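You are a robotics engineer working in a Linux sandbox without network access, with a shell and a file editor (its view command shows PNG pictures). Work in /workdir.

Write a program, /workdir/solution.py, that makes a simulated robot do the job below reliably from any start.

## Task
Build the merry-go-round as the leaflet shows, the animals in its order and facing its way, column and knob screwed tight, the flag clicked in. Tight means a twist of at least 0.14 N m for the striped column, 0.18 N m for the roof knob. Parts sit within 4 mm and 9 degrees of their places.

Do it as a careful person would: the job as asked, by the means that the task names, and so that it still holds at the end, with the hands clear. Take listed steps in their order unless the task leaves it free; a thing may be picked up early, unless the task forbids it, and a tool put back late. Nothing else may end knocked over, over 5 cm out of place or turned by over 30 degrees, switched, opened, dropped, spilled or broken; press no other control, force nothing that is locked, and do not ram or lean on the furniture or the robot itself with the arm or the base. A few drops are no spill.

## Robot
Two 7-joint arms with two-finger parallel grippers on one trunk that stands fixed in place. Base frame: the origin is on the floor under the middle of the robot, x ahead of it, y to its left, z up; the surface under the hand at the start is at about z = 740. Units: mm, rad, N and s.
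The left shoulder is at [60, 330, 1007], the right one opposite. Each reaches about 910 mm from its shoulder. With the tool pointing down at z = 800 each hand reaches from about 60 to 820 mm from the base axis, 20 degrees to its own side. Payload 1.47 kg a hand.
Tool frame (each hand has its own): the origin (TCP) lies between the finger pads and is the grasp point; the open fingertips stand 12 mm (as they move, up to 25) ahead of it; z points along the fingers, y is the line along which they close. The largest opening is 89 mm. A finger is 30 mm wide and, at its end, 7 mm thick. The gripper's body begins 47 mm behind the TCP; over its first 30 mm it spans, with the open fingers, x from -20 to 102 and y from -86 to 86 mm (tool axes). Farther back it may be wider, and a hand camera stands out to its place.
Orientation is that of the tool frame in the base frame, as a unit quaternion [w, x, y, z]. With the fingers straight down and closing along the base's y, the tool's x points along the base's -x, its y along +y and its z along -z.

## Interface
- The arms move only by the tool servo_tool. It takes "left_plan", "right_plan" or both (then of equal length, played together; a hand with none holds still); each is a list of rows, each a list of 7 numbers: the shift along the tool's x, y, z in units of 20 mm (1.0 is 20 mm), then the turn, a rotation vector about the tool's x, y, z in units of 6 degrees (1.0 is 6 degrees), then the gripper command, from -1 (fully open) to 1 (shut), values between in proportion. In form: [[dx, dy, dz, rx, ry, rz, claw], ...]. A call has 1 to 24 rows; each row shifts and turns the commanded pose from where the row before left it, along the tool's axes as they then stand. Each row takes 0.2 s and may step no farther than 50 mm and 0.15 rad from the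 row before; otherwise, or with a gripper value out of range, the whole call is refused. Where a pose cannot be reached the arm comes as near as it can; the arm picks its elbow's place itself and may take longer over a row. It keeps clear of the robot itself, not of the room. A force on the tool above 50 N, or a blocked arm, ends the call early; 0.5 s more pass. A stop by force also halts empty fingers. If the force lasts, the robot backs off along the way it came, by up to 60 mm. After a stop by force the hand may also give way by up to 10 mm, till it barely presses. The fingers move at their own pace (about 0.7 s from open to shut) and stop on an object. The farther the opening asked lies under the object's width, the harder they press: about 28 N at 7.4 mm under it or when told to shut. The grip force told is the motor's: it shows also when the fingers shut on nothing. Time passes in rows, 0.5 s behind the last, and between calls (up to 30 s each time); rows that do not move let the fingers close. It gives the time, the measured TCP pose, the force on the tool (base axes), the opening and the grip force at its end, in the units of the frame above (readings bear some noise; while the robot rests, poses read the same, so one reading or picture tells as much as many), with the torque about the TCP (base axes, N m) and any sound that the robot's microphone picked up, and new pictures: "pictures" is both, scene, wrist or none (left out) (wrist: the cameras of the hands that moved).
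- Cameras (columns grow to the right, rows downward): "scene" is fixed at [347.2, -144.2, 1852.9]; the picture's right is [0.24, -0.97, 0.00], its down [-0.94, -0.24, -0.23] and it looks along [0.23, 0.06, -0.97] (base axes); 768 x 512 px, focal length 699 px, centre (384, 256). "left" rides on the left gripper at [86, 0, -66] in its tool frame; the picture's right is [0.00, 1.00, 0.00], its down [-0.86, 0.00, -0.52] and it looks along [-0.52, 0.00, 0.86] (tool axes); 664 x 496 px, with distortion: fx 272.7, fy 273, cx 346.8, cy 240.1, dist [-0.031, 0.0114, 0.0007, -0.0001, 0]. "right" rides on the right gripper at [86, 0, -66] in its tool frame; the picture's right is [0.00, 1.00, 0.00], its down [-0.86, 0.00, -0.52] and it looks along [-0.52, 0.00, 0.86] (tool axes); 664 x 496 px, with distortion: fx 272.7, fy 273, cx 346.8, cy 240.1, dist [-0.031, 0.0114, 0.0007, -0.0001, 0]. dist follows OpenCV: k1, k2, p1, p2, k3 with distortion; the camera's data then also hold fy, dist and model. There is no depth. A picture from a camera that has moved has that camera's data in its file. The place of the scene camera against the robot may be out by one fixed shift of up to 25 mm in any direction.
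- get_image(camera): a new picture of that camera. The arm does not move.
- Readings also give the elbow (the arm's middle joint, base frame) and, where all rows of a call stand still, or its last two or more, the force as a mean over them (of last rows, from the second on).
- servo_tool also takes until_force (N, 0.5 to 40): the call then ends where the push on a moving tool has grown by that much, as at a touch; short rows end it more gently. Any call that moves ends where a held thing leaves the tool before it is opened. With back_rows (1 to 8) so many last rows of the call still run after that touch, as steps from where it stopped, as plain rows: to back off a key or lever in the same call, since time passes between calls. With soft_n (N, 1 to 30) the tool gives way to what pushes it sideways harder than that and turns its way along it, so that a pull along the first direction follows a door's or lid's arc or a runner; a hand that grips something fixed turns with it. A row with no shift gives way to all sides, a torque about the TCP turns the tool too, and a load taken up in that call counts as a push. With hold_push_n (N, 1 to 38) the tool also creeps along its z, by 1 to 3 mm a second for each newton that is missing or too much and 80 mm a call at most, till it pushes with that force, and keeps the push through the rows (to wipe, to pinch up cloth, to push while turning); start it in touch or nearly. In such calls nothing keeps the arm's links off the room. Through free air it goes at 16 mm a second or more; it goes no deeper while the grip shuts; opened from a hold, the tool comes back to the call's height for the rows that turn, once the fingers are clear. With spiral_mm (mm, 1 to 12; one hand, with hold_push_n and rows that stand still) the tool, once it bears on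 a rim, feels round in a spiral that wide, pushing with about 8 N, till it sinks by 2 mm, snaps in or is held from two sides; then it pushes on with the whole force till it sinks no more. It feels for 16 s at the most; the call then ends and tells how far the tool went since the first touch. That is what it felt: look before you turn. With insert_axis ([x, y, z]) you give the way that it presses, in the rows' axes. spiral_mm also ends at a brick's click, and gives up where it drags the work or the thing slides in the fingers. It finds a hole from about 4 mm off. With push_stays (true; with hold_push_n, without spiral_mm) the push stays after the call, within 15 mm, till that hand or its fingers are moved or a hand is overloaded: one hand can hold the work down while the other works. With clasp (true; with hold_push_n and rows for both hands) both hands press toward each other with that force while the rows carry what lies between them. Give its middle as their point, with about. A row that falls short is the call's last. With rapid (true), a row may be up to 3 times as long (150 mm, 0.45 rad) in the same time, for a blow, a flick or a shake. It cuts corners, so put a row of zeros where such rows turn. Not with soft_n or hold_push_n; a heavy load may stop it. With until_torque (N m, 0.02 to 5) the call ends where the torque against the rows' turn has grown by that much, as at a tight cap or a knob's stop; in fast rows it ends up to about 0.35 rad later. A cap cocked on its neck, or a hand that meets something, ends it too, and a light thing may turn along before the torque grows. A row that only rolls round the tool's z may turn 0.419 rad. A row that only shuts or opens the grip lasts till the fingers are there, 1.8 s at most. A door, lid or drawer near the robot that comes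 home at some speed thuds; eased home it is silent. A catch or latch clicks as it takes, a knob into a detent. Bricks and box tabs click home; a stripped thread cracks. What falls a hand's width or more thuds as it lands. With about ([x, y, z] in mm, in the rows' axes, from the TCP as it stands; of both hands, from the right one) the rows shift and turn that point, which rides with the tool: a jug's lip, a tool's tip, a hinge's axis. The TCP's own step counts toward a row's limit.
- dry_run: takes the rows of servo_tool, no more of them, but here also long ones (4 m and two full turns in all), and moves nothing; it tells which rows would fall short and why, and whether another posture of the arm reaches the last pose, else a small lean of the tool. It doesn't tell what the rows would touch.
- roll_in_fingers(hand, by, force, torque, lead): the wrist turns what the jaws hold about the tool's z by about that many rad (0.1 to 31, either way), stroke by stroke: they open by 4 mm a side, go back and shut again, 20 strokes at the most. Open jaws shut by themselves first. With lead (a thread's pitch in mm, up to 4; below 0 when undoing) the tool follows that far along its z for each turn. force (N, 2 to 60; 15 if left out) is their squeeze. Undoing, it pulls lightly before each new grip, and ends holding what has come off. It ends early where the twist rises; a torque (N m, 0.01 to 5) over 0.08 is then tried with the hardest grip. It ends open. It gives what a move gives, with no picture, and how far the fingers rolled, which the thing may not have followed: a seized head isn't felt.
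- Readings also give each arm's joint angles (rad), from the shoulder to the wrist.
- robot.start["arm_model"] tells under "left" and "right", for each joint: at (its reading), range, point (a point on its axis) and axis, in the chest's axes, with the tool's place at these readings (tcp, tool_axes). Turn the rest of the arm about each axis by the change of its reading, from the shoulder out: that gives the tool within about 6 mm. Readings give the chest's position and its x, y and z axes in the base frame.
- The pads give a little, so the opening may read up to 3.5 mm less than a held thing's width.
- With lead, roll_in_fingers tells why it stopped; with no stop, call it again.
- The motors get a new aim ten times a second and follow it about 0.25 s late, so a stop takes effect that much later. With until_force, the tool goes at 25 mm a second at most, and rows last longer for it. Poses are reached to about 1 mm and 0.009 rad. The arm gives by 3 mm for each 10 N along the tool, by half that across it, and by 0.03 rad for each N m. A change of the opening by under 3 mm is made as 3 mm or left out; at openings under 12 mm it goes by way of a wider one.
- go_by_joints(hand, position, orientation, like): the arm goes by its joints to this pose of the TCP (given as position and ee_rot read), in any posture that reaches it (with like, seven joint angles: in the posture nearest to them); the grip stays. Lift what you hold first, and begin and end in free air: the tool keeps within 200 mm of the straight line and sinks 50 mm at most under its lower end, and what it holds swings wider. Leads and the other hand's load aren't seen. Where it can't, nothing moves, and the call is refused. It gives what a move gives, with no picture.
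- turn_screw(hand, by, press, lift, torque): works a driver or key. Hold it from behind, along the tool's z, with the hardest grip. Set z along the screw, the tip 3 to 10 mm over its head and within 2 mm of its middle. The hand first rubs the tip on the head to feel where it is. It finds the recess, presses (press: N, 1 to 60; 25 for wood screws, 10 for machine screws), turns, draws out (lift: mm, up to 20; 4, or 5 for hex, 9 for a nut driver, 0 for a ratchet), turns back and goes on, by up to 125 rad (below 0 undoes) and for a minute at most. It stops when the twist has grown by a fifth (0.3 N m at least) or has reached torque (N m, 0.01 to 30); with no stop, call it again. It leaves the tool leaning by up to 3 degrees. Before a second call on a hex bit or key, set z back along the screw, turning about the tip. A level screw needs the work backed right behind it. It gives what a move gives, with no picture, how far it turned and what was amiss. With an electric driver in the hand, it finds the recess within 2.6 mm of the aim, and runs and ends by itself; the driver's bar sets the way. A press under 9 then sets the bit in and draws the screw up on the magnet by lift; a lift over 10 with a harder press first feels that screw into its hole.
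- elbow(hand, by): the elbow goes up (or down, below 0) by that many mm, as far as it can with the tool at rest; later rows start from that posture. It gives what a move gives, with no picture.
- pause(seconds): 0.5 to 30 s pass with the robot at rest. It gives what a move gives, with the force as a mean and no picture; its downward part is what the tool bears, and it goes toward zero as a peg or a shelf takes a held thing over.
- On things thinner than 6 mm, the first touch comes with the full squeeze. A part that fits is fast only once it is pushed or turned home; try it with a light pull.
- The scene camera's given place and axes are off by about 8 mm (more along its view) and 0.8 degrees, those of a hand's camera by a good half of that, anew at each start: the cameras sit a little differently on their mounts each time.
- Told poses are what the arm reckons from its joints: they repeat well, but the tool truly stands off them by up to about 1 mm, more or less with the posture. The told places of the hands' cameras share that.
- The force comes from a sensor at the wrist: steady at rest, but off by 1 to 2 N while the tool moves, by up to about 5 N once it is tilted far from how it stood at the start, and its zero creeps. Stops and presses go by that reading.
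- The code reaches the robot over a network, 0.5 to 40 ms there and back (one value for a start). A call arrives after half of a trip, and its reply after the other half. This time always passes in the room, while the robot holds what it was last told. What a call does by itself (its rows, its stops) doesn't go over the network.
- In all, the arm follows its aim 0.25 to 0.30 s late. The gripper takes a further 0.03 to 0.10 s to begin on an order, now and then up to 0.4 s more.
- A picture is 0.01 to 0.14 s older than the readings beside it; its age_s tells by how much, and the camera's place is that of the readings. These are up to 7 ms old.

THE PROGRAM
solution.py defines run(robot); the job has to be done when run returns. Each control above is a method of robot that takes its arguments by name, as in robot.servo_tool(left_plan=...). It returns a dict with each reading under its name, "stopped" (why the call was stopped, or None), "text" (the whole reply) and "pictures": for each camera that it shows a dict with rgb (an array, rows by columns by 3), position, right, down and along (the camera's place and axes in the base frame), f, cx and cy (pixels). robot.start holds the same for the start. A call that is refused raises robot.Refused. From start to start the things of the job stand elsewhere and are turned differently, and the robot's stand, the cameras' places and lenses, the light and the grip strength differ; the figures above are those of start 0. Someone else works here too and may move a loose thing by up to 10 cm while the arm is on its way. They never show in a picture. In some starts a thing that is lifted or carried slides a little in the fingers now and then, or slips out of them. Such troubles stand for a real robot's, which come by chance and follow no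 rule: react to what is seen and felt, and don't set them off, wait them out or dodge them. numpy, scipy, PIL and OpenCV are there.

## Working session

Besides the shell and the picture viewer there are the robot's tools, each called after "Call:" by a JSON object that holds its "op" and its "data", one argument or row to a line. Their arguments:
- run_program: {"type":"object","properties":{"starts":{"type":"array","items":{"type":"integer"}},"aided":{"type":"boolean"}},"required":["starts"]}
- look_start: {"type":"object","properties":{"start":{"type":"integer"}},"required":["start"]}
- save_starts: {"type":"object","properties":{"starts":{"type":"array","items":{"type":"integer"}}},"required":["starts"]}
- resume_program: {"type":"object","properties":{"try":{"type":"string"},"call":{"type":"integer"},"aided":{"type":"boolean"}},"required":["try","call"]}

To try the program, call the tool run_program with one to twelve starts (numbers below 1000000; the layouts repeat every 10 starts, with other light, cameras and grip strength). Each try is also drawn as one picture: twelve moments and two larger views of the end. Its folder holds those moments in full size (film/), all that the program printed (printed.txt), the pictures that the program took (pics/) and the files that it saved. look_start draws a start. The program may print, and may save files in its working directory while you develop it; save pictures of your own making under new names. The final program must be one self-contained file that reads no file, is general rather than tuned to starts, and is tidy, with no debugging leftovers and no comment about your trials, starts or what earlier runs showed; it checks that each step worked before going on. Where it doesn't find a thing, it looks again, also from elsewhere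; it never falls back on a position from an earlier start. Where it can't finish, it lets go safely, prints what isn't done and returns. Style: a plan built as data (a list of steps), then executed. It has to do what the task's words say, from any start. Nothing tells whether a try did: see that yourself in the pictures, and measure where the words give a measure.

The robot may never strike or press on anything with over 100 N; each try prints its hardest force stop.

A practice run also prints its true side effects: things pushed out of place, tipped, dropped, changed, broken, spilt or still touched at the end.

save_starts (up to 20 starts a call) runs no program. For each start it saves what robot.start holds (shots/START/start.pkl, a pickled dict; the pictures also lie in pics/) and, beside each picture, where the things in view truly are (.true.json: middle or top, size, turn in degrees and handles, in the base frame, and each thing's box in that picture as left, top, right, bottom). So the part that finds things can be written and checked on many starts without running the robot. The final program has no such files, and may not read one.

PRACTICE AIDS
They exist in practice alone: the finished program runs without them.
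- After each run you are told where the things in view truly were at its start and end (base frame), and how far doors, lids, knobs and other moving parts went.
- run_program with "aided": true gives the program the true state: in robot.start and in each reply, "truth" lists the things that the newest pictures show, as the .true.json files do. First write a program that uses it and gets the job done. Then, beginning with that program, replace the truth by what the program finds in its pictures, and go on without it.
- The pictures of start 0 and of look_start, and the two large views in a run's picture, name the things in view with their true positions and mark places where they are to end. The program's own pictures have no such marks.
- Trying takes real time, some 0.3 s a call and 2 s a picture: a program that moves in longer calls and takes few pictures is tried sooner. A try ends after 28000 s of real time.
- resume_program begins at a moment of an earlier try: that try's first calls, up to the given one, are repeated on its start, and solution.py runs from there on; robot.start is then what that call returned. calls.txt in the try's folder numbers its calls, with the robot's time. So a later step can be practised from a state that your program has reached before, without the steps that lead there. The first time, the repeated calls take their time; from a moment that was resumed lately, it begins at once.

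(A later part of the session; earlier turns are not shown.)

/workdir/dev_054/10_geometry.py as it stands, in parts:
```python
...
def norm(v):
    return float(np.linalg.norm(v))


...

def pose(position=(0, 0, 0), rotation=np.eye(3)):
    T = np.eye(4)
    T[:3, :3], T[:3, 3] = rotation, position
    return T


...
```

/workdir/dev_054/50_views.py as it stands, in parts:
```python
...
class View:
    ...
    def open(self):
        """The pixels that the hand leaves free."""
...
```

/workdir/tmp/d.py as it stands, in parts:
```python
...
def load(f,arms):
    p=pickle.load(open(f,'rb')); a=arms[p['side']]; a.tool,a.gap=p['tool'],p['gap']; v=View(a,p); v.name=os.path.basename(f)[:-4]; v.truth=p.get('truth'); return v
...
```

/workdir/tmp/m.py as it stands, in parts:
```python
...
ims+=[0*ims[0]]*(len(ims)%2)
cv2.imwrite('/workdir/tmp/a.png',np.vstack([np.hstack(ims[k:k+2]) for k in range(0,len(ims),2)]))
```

Call:
{"op": "run_program", "data": {
  "starts": [180,181,182,183,184,185,186,187,188,189],
  "aided": false
}}

```text
start 180: the program ran to its end; ended at 1491 s after 715 calls; force stops 0; side effects: none; picture: runs/054_start180/film.png
truly, at the start (base frame, mm): merry-go-round base middle [553.0, -40.0, 783.0], turned -96.0 degrees; bearing ring middle [435.0, -475.0, 744.0], turned 82.0 degrees; round platform middle [399.0, 210.0, 756.0], turned -96.0 degrees; square pole middle [723.0, 213.0, 805.0], turned -89.0 degrees; wooden pony middle [611.0, 254.0, 773.0], turned -140.0 degrees; square pole middle [723.0, 158.0, 805.0], turned -89.0 degrees; wooden elephant middle [816.0, 430.0, 770.0], turned -61.0 degrees; square pole middle [724.0, 103.0, 805.0], turned -89.0 degrees; wooden rabbit middle [767.0, 279.0, 774.0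], turned 164.0 degrees; square pole middle [724.0, 48.0, 805.0], turned -89.0 degrees; wooden lion middle [438.0, 352.0, 768.0], turned -11.0 degrees; striped roof middle [441.0, -286.0, 763.0], turned 85.0 degrees; crown ring middle [627.0, -467.0, 744.0], turned 79.0 degrees; striped column middle [681.0, -269.0, 756.0], turned 53.0 degrees; roof knob middle [753.0, -132.0, 753.0], turned -80.0 degrees; peg flag middle [625.0, 110.0, 745.0], turned -18.0 degrees
truly, at the end (base frame, mm): merry-go-round base middle [552.0, -41.0, 783.0], turned -101.0 degrees; round platform middle [552.0, -40.0, 796.0], turned 59.0 degrees; wooden pony middle [495.0, -6.0, 842.0], turned -121.0 degrees; square pole middle [518.0, -97.0, 840.0], turned 59.0 degrees; wooden elephant middle [521.0, -99.0, 839.0], turned -31.0 degrees; square pole middle [608.0, -74.0, 840.0], turned -121.0 degrees; wooden rabbit middle [608.0, -74.0, 843.0], turned 59.0 degrees; striped roof middle [553.0, -40.0, 928.0], turned 99.0 degrees; crown ring middle [552.0, -40.0, 955.0], turned 111.0 degrees; striped column middle [552.0, -41.0, 891.0], turned 113.0 degrees; roof knob middle [552.0, -41.0, 971.0], turned -76.0 degrees; peg flag middle [562.0, -49.0, 1004.0], turned -38.0 degrees
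the merry-go-round is built

start 181: the program ran to its end; ended at 1482 s after 729 calls; force stops 0; side effects: none; picture: runs/054_start181/film.png
truly, at the start (base frame, mm): merry-go-round base middle [612.0, -51.0, 783.0], turned -90.0 degrees; bearing ring middle [731.0, -269.0, 744.0], turned -15.0 degrees; round platform middle [522.0, 197.0, 756.0], turned -34.0 degrees; square pole middle [762.0, 308.0, 805.0], turned -92.0 degrees; wooden pony middle [584.0, 383.0, 773.0], turned -177.0 degrees; square pole middle [760.0, 253.0, 805.0], turned -92.0 degrees; wooden elephant middle [461.0, 434.0, 770.0], turned -97.0 degrees; square pole middle [758.0, 198.0, 805.0], turned -92.0 degrees; wooden rabbit middle [689.0, 448.0, 774.0], turned 65.0 degrees; square pole middle [756.0, 143.0, 805.0], turned -92.0 degrees; wooden lion middle [471.0, 517.0, 768.0], turned 12.0 degrees; striped roof middle [575.0, -270.0, 763.0], turned -90.0 degrees; crown ring middle [493.0, -465.0, 744.0], turned -113.0 degrees; striped column middle [829.0, -334.0, 756.0], turned -112.0 degrees; roof knob middle [345.0, -158.0, 753.0], turned -177.0 degrees; peg flag middle [446.0, -97.0, 745.0], turned -78.0 degrees
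truly, at the end (base frame, mm): merry-go-round base middle [610.0, -52.0, 783.0], turned -98.0 degrees; round platform middle [610.0, -51.0, 796.0], turned -69.0 degrees; square pole middle [633.0, -113.0, 840.0], turned -69.0 degrees; square pole middle [548.0, -74.0, 840.0], turned -69.0 degrees; wooden rabbit middle [548.0, -74.0, 843.0], turned -69.0 degrees; wooden lion middle [634.0, -113.0, 837.0], turned 21.0 degrees; striped roof middle [611.0, -51.0, 928.0], turned -57.0 degrees; crown ring middle [611.0, -52.0, 955.0], turned -62.0 degrees; striped column middle [610.0, -52.0, 891.0], turned -166.0 degrees; roof knob middle [610.0, -52.0, 971.0], turned 159.0 degrees; peg flag middle [604.0, -40.0, 1004.0], turned 120.0 degrees
Dropped: the column slipped out of the fingers
the merry-go-round is built

start 182: the program ran to its end; ended at 1333 s after 680 calls; force stops 0; side effects: none; picture: runs/054_start182/film.png
truly, at the start (base frame, mm): merry-go-round base middle [590.0, -30.0, 783.0], turned -90.0 degrees; bearing ring middle [397.0, -479.0, 744.0], turned -77.0 degrees; round platform middle [441.0, 199.0, 756.0], turned 76.0 degrees; square pole middle [737.0, 344.0, 805.0], turned -86.0 degrees; wooden pony middle [339.0, 419.0, 773.0], turned 170.0 degrees; square pole middle [741.0, 290.0, 805.0], turned -86.0 degrees; wooden elephant middle [455.0, 372.0, 770.0], turned -151.0 degrees; square pole middle [745.0, 235.0, 805.0], turned -86.0 degrees; wooden rabbit middle [624.0, 416.0, 774.0], turned -179.0 degrees; square pole middle [748.0, 180.0, 805.0], turned -86.0 degrees; wooden lion middle [642.0, 118.0, 768.0], turned -161.0 degrees; striped roof middle [455.0, -274.0, 763.0], turned -113.0 degrees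; crown ring middle [496.0, -504.0, 744.0], turned -100.0 degrees; striped column middle [720.0, -510.0, 756.0], turned 16.0 degrees; roof knob middle [758.0, -280.0, 753.0], turned 30.0 degrees; peg flag middle [610.0, -253.0, 745.0], turned -82.0 degrees
truly, at the end (base frame, mm): merry-go-round base middle [590.0, -30.0, 783.0], turned -93.0 degrees; round platform middle [590.0, -30.0, 796.0], turned 134.0 degrees; square pole middle [544.0, 17.0, 840.0], turned -46.0 degrees; wooden pony middle [636.0, -78.0, 842.0], turned 44.0 degrees; wooden elephant middle [635.0, 19.0, 839.0], turned 134.0 degrees; square pole middle [543.0, -76.0, 840.0], turned -46.0 degrees; wooden rabbit middle [545.0, 17.0, 843.0], turned -136.0 degrees; square pole middle [637.0, 16.0, 840.0], turned -136.0 degrees; wooden lion middle [544.0, -77.0, 837.0], turned -46.0 degrees; striped roof middle [590.0, -31.0, 928.0], turned -95.0 degrees; crown ring middle [590.0, -31.0, 955.0], turned -9.0 degrees; striped column middle [590.0, -30.0, 891.0], turned -62.0 degrees; roof knob middle [590.0, -30.0, 971.0], turned 32.0 degrees; peg flag middle [577.0, -30.0, 1004.0], turned -179.0 degrees
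the merry-go-round is built

start 183: the program ran to its end; ended at 1402 s after 670 calls; force stops 0; side effects: none; picture: runs/054_start183/film.png
truly, at the start (base frame, mm): merry-go-round base middle [588.0, -67.0, 783.0], turned -87.0 degrees; bearing ring middle [631.0, -487.0, 744.0], turned 123.0 degrees; round platform middle [558.0, 169.0, 756.0], turned 88.0 degrees; square pole middle [735.0, 260.0, 805.0], turned -90.0 degrees; wooden pony middle [368.0, 246.0, 773.0], turned -116.0 degrees; square pole middle [735.0, 205.0, 805.0], turned -90.0 degrees; wooden elephant middle [333.0, 335.0, 770.0], turned -3.0 degrees; square pole middle [735.0, 150.0, 805.0], turned -90.0 degrees; wooden rabbit middle [797.0, 339.0, 774.0], turned -94.0 degrees; square pole middle [735.0, 95.0, 805.0], turned -90.0 degrees; wooden lion middle [603.0, 361.0, 768.0], turned -39.0 degrees; striped roof middle [596.0, -323.0, 763.0], turned -87.0 degrees; crown ring middle [589.0, -580.0, 744.0], turned 97.0 degrees; striped column middle [442.0, -221.0, 756.0], turned -83.0 degrees; roof knob middle [759.0, -222.0, 753.0], turned 41.0 degrees; peg flag middle [433.0, -76.0, 745.0], turned -55.0 degrees
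truly, at the end (base frame, mm): merry-go-round base middle [587.0, -66.0, 783.0], turned -91.0 degrees; round platform middle [587.0, -67.0, 796.0], turned -77.0 degrees; square pole middle [602.0, -131.0, 840.0], turned 103.0 degrees; wooden pony middle [602.0, -131.0, 842.0], turned 14.0 degrees; square pole middle [523.0, -82.0, 840.0], turned 14.0 degrees; wooden lion middle [523.0, -83.0, 837.0], turned -76.0 degrees; striped roof middle [587.0, -67.0, 928.0], turned -89.0 degrees; crown ring middle [587.0, -67.0, 955.0], turned 152.0 degrees; striped column middle [587.0, -66.0, 891.0], turned -62.0 degrees; roof knob middle [587.0, -66.0, 972.0], turned -1.0 degrees; peg flag middle [597.0, -74.0, 1004.0], turned -37.0 degrees
the merry-go-round is built

start 184: the program ran to its end; ended at 1283 s after 638 calls; force stops 0; side effects: none; picture: runs/054_start184/film.png
truly, at the start (base frame, mm): merry-go-round base middle [554.0, -33.0, 783.0], turned -85.0 degrees; bearing ring middle [523.0, -451.0, 744.0], turned 54.0 degrees; round platform middle [579.0, 196.0, 756.0], turned 2.0 degrees; square pole middle [741.0, 353.0, 805.0], turned -95.0 degrees; wooden pony middle [474.0, 394.0, 773.0], turned -57.0 degrees; square pole middle [736.0, 299.0, 805.0], turned -95.0 degrees; wooden elephant middle [403.0, 268.0, 770.0], turned 116.0 degrees; square pole middle [732.0, 244.0, 805.0], turned -95.0 degrees; wooden rabbit middle [380.0, 416.0, 774.0], turned -67.0 degrees; square pole middle [727.0, 189.0, 805.0], turned -95.0 degrees; wooden lion middle [623.0, 472.0, 768.0], turned -136.0 degrees; striped roof middle [516.0, -269.0, 763.0], turned -85.0 degrees; crown ring middle [644.0, -510.0, 744.0], turned -20.0 degrees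; striped column middle [695.0, -129.0, 756.0], turned -89.0 degrees; roof knob middle [712.0, -341.0, 753.0], turned -92.0 degrees; peg flag middle [742.0, -212.0, 745.0], turned 108.0 degrees
truly, at the end (base frame, mm): merry-go-round base middle [554.0, -33.0, 783.0], turned -87.0 degrees; round platform middle [554.0, -33.0, 796.0], turned -20.0 degrees; square pole middle [577.0, 29.0, 840.0], turned 70.0 degrees; wooden pony middle [492.0, -11.0, 842.0], turned -110.0 degrees; square pole middle [492.0, -11.0, 840.0], turned -110.0 degrees; wooden elephant middle [535.0, -97.0, 839.0], turned -20.0 degrees; wooden rabbit middle [616.0, -56.0, 843.0], turned 70.0 degrees; square pole middle [532.0, -95.0, 840.0], turned 70.0 degrees; wooden lion middle [576.0, 29.0, 837.0], turned 160.0 degrees; striped roof middle [555.0, -32.0, 928.0], turned -67.0 degrees; crown ring middle [554.0, -32.0, 955.0], turned 17.0 degrees; striped column middle [554.0, -33.0, 891.0], turned 119.0 degrees; roof knob middle [554.0, -33.0, 971.0], turned -48.0 degrees; peg flag middle [542.0, -38.0, 1004.0], turned -157.0 degrees
Trouble: the fingers did not get hold of the crown ring
the merry-go-round is built

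start 185: the program ran to its end; ended at 1338 s after 639 calls; force stops 0; side effects: none; picture: runs/054_start185/film.png
truly, at the start (base frame, mm): merry-go-round base middle [590.0, -30.0, 783.0], turned -90.0 degrees; bearing ring middle [354.0, -335.0, 744.0], turned -97.0 degrees; round platform middle [570.0, 187.0, 756.0], turned -3.0 degrees; square pole middle [752.0, 299.0, 805.0], turned -92.0 degrees; wooden pony middle [378.0, 306.0, 773.0], turned -96.0 degrees; square pole middle [750.0, 244.0, 805.0], turned -92.0 degrees; wooden elephant middle [572.0, 476.0, 770.0], turned 58.0 degrees; square pole middle [749.0, 189.0, 805.0], turned -92.0 degrees; wooden rabbit middle [580.0, 374.0, 774.0], turned 179.0 degrees; square pole middle [747.0, 134.0, 805.0], turned -92.0 degrees; wooden lion middle [717.0, 412.0, 768.0], turned 101.0 degrees; striped roof middle [599.0, -286.0, 763.0], turned -100.0 degrees; crown ring middle [429.0, -85.0, 744.0], turned 70.0 degrees; striped column middle [411.0, -396.0, 756.0], turned 120.0 degrees; roof knob middle [728.0, -430.0, 753.0], turned 78.0 degrees; peg flag middle [771.0, -238.0, 745.0], turned 157.0 degrees
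truly, at the end (base frame, mm): merry-go-round base middle [590.0, -30.0, 783.0], turned -95.0 degrees; round platform middle [591.0, -30.0, 796.0], turned -22.0 degrees; wooden pony middle [530.0, -5.0, 842.0], turned -112.0 degrees; square pole middle [616.0, 32.0, 840.0], turned -112.0 degrees; wooden elephant middle [570.0, -92.0, 839.0], turned -22.0 degrees; square pole middle [566.0, -91.0, 840.0], turned -112.0 degrees; wooden rabbit middle [652.0, -55.0, 843.0], turned 68.0 degrees; wooden lion middle [615.0, 32.0, 837.0], turned 157.0 degrees; striped roof middle [590.0, -30.0, 928.0], turned -41.0 degrees; crown ring middle [590.0, -30.0, 955.0], turned 115.0 degrees; striped column middle [590.0, -30.0, 891.0], turned -85.0 degrees; roof knob middle [590.0, -30.0, 971.0], turned 98.0 degrees; peg flag middle [602.0, -25.0, 1004.0], turned 23.0 degrees
the merry-go-round is built

start 186: the program ran to its end; ended at 1333 s after 672 calls; force stops 0; side effects: none; picture: runs/054_start186/film.png
truly, at the start (base frame, mm): merry-go-round base middle [517.0, -13.0, 783.0], turned 0.0 degrees; bearing ring middle [800.0, -312.0, 744.0], turned -166.0 degrees; round platform middle [419.0, 234.0, 756.0], turned 68.0 degrees; square pole middle [736.0, 231.0, 805.0], turned -87.0 degrees; wooden pony middle [480.0, 455.0, 773.0], turned 100.0 degrees; square pole middle [740.0, 176.0, 805.0], turned -87.0 degrees; wooden elephant middle [560.0, 418.0, 770.0], turned -122.0 degrees; square pole middle [743.0, 121.0, 805.0], turned -87.0 degrees; wooden rabbit middle [665.0, 144.0, 774.0], turned 108.0 degrees; square pole middle [746.0, 66.0, 805.0], turned -87.0 degrees; wooden lion middle [716.0, 326.0, 768.0], turned -29.0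 degrees; striped roof middle [550.0, -263.0, 763.0], turned -110.0 degrees; crown ring middle [380.0, -336.0, 744.0], turned 64.0 degrees; striped column middle [827.0, -462.0, 756.0], turned 10.0 degrees; roof knob middle [713.0, -238.0, 753.0], turned 169.0 degrees; peg flag middle [744.0, -133.0, 745.0], turned -40.0 degrees
truly, at the end (base frame, mm): merry-go-round base middle [516.0, -13.0, 783.0], turned -2.0 degrees; round platform middle [516.0, -13.0, 796.0], turned 47.0 degrees; square pole middle [561.0, 36.0, 840.0], turned -133.0 degrees; wooden pony middle [565.0, -58.0, 842.0], turned 45.0 degrees; square pole middle [472.0, -61.0, 840.0], turned 47.0 degrees; wooden elephant middle [559.0, 39.0, 839.0], turned 137.0 degrees; square pole middle [468.0, 32.0, 840.0], turned -133.0 degrees; wooden rabbit middle [469.0, 33.0, 843.0], turned -131.0 degrees; square pole middle [565.0, -58.0, 840.0], turned 47.0 degrees; wooden lion middle [472.0, -61.0, 837.0], turned -43.0 degrees; striped roof middle [517.0, -13.0, 928.0], turned -90.0 degrees; crown ring middle [516.0, -14.0, 955.0], turned 39.0 degrees; striped column middle [516.0, -13.0, 891.0], turned 131.0 degrees; roof knob middle [516.0, -13.0, 972.0], turned -158.0 degrees; peg flag middle [528.0, -9.0, 1004.0], turned 21.0 degrees
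the merry-go-round is built

start 187: the program ran to its end; ended at 1579 s after 764 calls; force stops 0; side effects: none; picture: runs/054_start187/film.png
truly, at the start (base frame, mm): merry-go-round base middle [623.0, -166.0, 783.0], turned -98.0 degrees; bearing ring middle [714.0, -581.0, 744.0], turned 17.0 degrees; round platform middle [482.0, 76.0, 756.0], turned 171.0 degrees; square pole middle [746.0, 219.0, 805.0], turned -98.0 degrees; wooden pony middle [824.0, 214.0, 773.0], turned 69.0 degrees; square pole middle [738.0, 164.0, 805.0], turned -98.0 degrees; wooden elephant middle [637.0, 323.0, 770.0], turned -20.0 degrees; square pole middle [731.0, 110.0, 805.0], turned -98.0 degrees; wooden rabbit middle [486.0, 386.0, 774.0], turned -135.0 degrees; square pole middle [723.0, 55.0, 805.0], turned -98.0 degrees; wooden lion middle [405.0, 242.0, 768.0], turned -119.0 degrees; striped roof middle [424.0, -479.0, 763.0], turned 169.0 degrees; crown ring middle [830.0, -412.0, 744.0], turned -84.0 degrees; striped column middle [638.0, -449.0, 756.0], turned -94.0 degrees; roof knob middle [401.0, -231.0, 753.0], turned 14.0 degrees; peg flag middle [673.0, 160.0, 745.0], turned 123.0 degrees
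truly, at the end (base frame, mm): merry-go-round base middle [623.0, -164.0, 783.0], turned -108.0 degrees; round platform middle [623.0, -164.0, 796.0], turned -80.0 degrees; wooden pony middle [611.0, -98.0, 842.0], turned -169.0 degrees; wooden elephant middle [558.0, -180.0, 839.0], turned -80.0 degrees; square pole middle [557.0, -175.0, 840.0], turned 10.0 degrees; wooden rabbit middle [634.0, -228.0, 843.0], turned 9.0 degrees; striped roof middle [623.0, -164.0, 928.0], turned 170.0 degrees; crown ring middle [623.0, -164.0, 955.0], turned -59.0 degrees; roof knob middle [623.0, -164.0, 972.0], turned 9.0 degrees; peg flag middle [634.0, -157.0, 1004.0], turned 33.0 degrees
the merry-go-round is built

start 188: the program ran to its end; ended at 1334 s after 652 calls; force stops 0; side effects: none; picture: runs/054_start188/film.png
truly, at the start (base frame, mm): merry-go-round base middle [580.0, -52.0, 783.0], turned 93.0 degrees; bearing ring middle [755.0, -482.0, 744.0], turned 51.0 degrees; round platform middle [599.0, 216.0, 756.0], turned -83.0 degrees; square pole middle [753.0, 359.0, 805.0], turned -92.0 degrees; wooden pony middle [517.0, 407.0, 773.0], turned 148.0 degrees; square pole middle [751.0, 304.0, 805.0], turned -92.0 degrees; wooden elephant middle [359.0, 178.0, 770.0], turned 129.0 degrees; square pole middle [749.0, 249.0, 805.0], turned -92.0 degrees; wooden rabbit middle [604.0, 418.0, 774.0], turned -123.0 degrees; square pole middle [747.0, 194.0, 805.0], turned -92.0 degrees; wooden lion middle [774.0, 472.0, 768.0], turned 111.0 degrees; striped roof middle [555.0, -290.0, 763.0], turned -91.0 degrees; crown ring middle [573.0, -452.0, 744.0], turned 40.0 degrees; striped column middle [394.0, -428.0, 756.0], turned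 4.0 degrees; roof knob middle [747.0, -206.0, 753.0], turned -67.0 degrees; peg flag middle [728.0, -66.0, 745.0], turned 162.0 degrees
truly, at the end (base frame, mm): merry-go-round base middle [580.0, -53.0, 783.0], turned 90.0 degrees; round platform middle [581.0, -53.0, 796.0], turned -110.0 degrees; square pole middle [558.0, -115.0, 840.0], turned -110.0 degrees; wooden pony middle [519.0, -30.0, 842.0], turned -110.0 degrees; square pole middle [643.0, -76.0, 840.0], turned 158.0 degrees; wooden elephant middle [562.0, -116.0, 839.0], turned -22.0 degrees; square pole middle [603.0, 9.0, 840.0], turned -110.0 degrees; wooden rabbit middle [643.0, -76.0, 843.0], turned 68.0 degrees; wooden lion middle [602.0, 9.0, 837.0], turned 160.0 degrees; striped roof middle [581.0, -53.0, 928.0], turned -76.0 degrees; crown ring middle [580.0, -54.0, 955.0], turned 90.0 degrees; striped column middle [580.0, -53.0, 891.0], turned -61.0 degrees; roof knob middle [580.0, -53.0, 972.0], turned -102.0 degrees; peg flag middle [592.0, -49.0, 1004.0], turned 21.0 degrees
the merry-go-round is built

start 189: the program ran to its end; ended at 1262 s after 627 calls; force stops 0; side effects: none; picture: runs/054_start189/film.png
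truly, at the start (base frame, mm): merry-go-round base middle [530.0, 76.0, 783.0], turned -71.0 degrees; bearing ring middle [748.0, -104.0, 744.0], turned 43.0 degrees; round platform middle [448.0, 370.0, 756.0], turned -98.0 degrees; square pole middle [765.0, 415.0, 805.0], turned -91.0 degrees; wooden pony middle [816.0, 547.0, 773.0], turned -159.0 degrees; square pole middle [764.0, 360.0, 805.0], turned -91.0 degrees; wooden elephant middle [667.0, 456.0, 770.0], turned 7.0 degrees; square pole middle [763.0, 305.0, 805.0], turned -91.0 degrees; wooden rabbit middle [514.0, 581.0, 774.0], turned 19.0 degrees; square pole middle [762.0, 250.0, 805.0], turned -91.0 degrees; wooden lion middle [398.0, 548.0, 768.0], turned 61.0 degrees; striped roof middle [539.0, -305.0, 763.0], turned -78.0 degrees; crown ring middle [742.0, -423.0, 744.0], turned -91.0 degrees; striped column middle [730.0, 70.0, 756.0], turned -110.0 degrees; roof knob middle [531.0, -114.0, 753.0], turned -163.0 degrees; peg flag middle [650.0, 321.0, 745.0], turned 158.0 degrees
truly, at the end (base frame, mm): merry-go-round base middle [530.0, 77.0, 783.0], turned -80.0 degrees; round platform middle [530.0, 77.0, 796.0], turned -156.0 degrees; wooden pony middle [591.0, 103.0, 842.0], turned 114.0 degrees; square pole middle [557.0, 16.0, 840.0], turned -66.0 degrees; wooden rabbit middle [469.0, 50.0, 843.0], turned -67.0 degrees; square pole middle [470.0, 50.0, 840.0], turned -67.0 degrees; wooden lion middle [558.0, 17.0, 837.0], turned 24.0 degrees; striped roof middle [530.0, 77.0, 928.0], turned -56.0 degrees; crown ring middle [530.0, 77.0, 955.0], turned -45.0 degrees; striped column middle [530.0, 77.0, 891.0], turned -127.0 degrees; roof knob middle [530.0, 77.0, 972.0], turned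 -156.0 degrees; peg flag middle [520.0, 84.0, 1004.0], turned 144.0 degrees
the merry-go-round is built
```

```bash
cd /workdir; ls runs/054_start181 runs/054_start181/film; ls runs/054_start181/pics | tail -6; grep -n roll_in runs/054_start181/calls.txt | cut -c1-220 | head -12; tail -3 runs/054_start181/calls.txt | cut -c1-200
```

```text
runs/054_start181:
calls.txt
film
film.png
pics
printed.txt
solution.py

runs/054_start181/film:
00_0s.png
01_46s.png
02_85s.png
03_130s.png
04_204s.png
05_289s.png
06_521s.png
07_717s.png
08_942s.png
09_1102s.png
10_1318s.png
11_1482s.png
767_left.json
767_left.png
768_right.json
768_right.png
778_left.json
778_left.png
246:246 436.2 s roll_in_fingers
247:247 476.4 s roll_in_fingers
248:248 521.2 s roll_in_fingers
675:675 1277.3 s roll_in_fingers
677:677 1318.3 s roll_in_fingers
678:678 1359.6 s roll_in_fingers
680:680 1396.5 s roll_in_fingers
727 1479.6 s elbow
728 1480.3 s servo_tool
729 1481.7 s servo_tool
```

View /workdir/runs/054_start181/film.png

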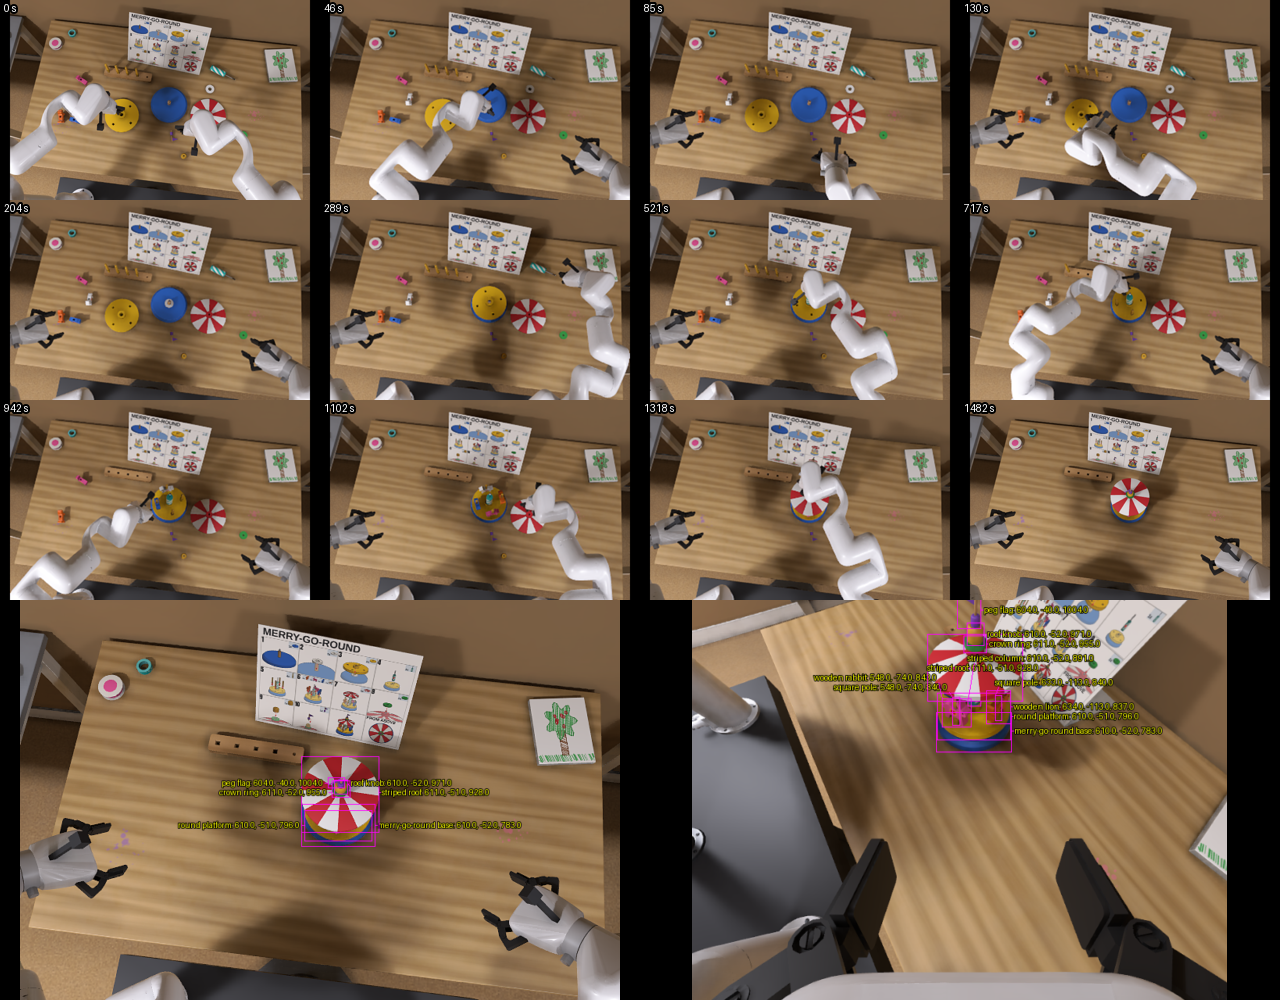

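```bash
cd /workdir; cat > tmp/pre.py <<'E'
# pre.py RUN : for every try of a run, the last close picture of the toy before the roof goes on -> tmp/a.png
import sys,glob,json,cv2,numpy as np
B=np.array([[553,-39],[611,-50],[590,-29],[588,-65],[555,-31],[590,-30],[517,-12],[623,-166],[579,-52],[530,76]],float)
ims=[]
for d in sorted(glob.glob(f'/workdir/runs/{sys.argv[1]}_*')):
    s=int(d.split('start')[1]); P=np.r_[B[s%10],835]; best=None
    for f in sorted(glob.glob(d+'/pics/*.json'),key=lambda f:int(f.split('/')[-1].split('_')[0])):
        if 'scene' in f: continue
        j=json.load(open(f)); c=np.array(j['position']); R=np.array([j['right'],j['down'],j['along']]); v=R@(P-c)
        if v[2]<150 or np.linalg.norm(v)>390 or c[2]<1030: continue
        fx=j.get('f') or j.get('fx'); u=v[:2]/v[2]*fx+(j['cx'],j['cy']); r=int(125*fx/v[2])
        if not(r*.6<u[0]<664-r*.6 and r*.5<u[1]<330): continue
        im=cv2.copyMakeBorder(cv2.imread(f[:-4]+'png'),300,300,300,300,0); x,y=(u+300).astype(int); im=cv2.resize(im[y-r:y+r,x-r:x+r],(300,300),interpolation=cv2.INTER_CUBIC)
        h=cv2.cvtColor(im,cv2.COLOR_BGR2HSV)[60:240,60:240]; red=(((h[...,0]<5)|(h[...,0]>173))&(h[...,1]>130)).mean()
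        if red<0.06: best=im; cv2.putText(best,f'{s} {f.split("/")[-1][:-5]}',(3,14),0,.5,(255,255,255))
    ims.append(best)
while len(ims)%5: ims.append(0*ims[0])
cv2.imwrite('/workdir/tmp/a.png',np.vstack([np.hstack(ims[k:k+5]) for k in range(0,len(ims),5)]))
E
python3 tmp/pre.py 054
```

```text
(no output)
```

View /workdir/tmp/a.png

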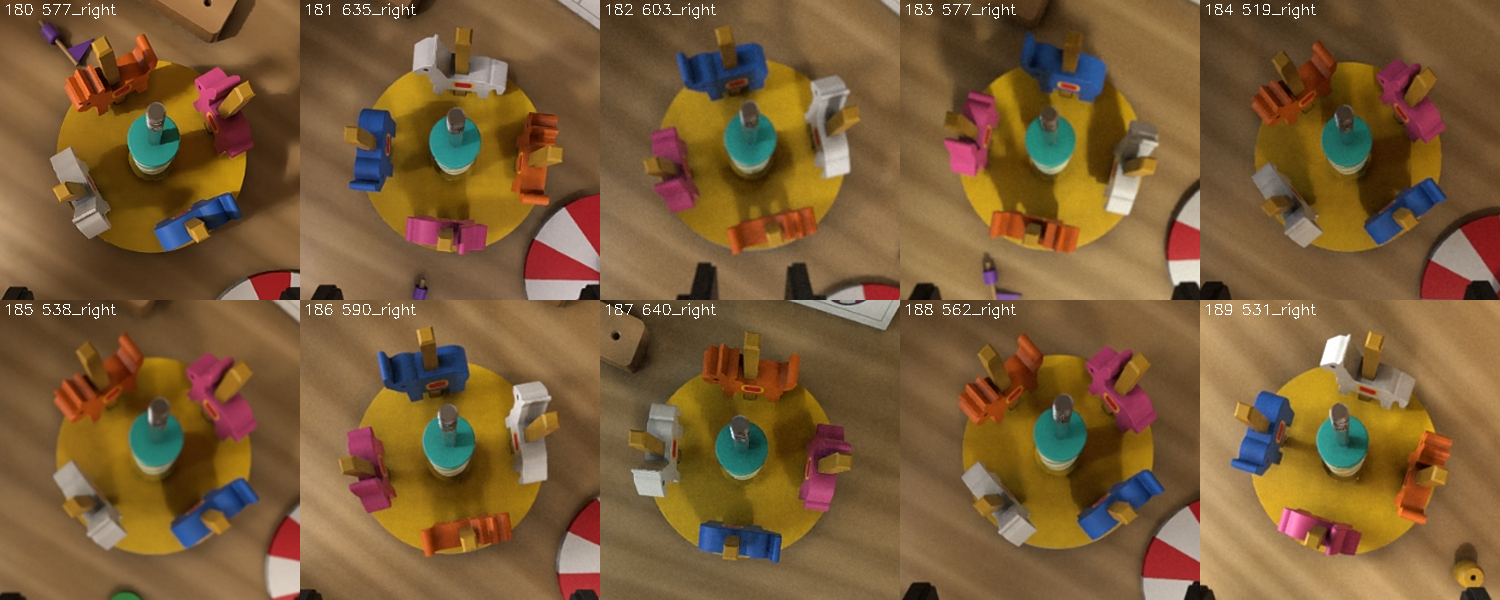

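```bash
cd /workdir; cmp solution.py solution_054.py && echo same
```

```text
same
```

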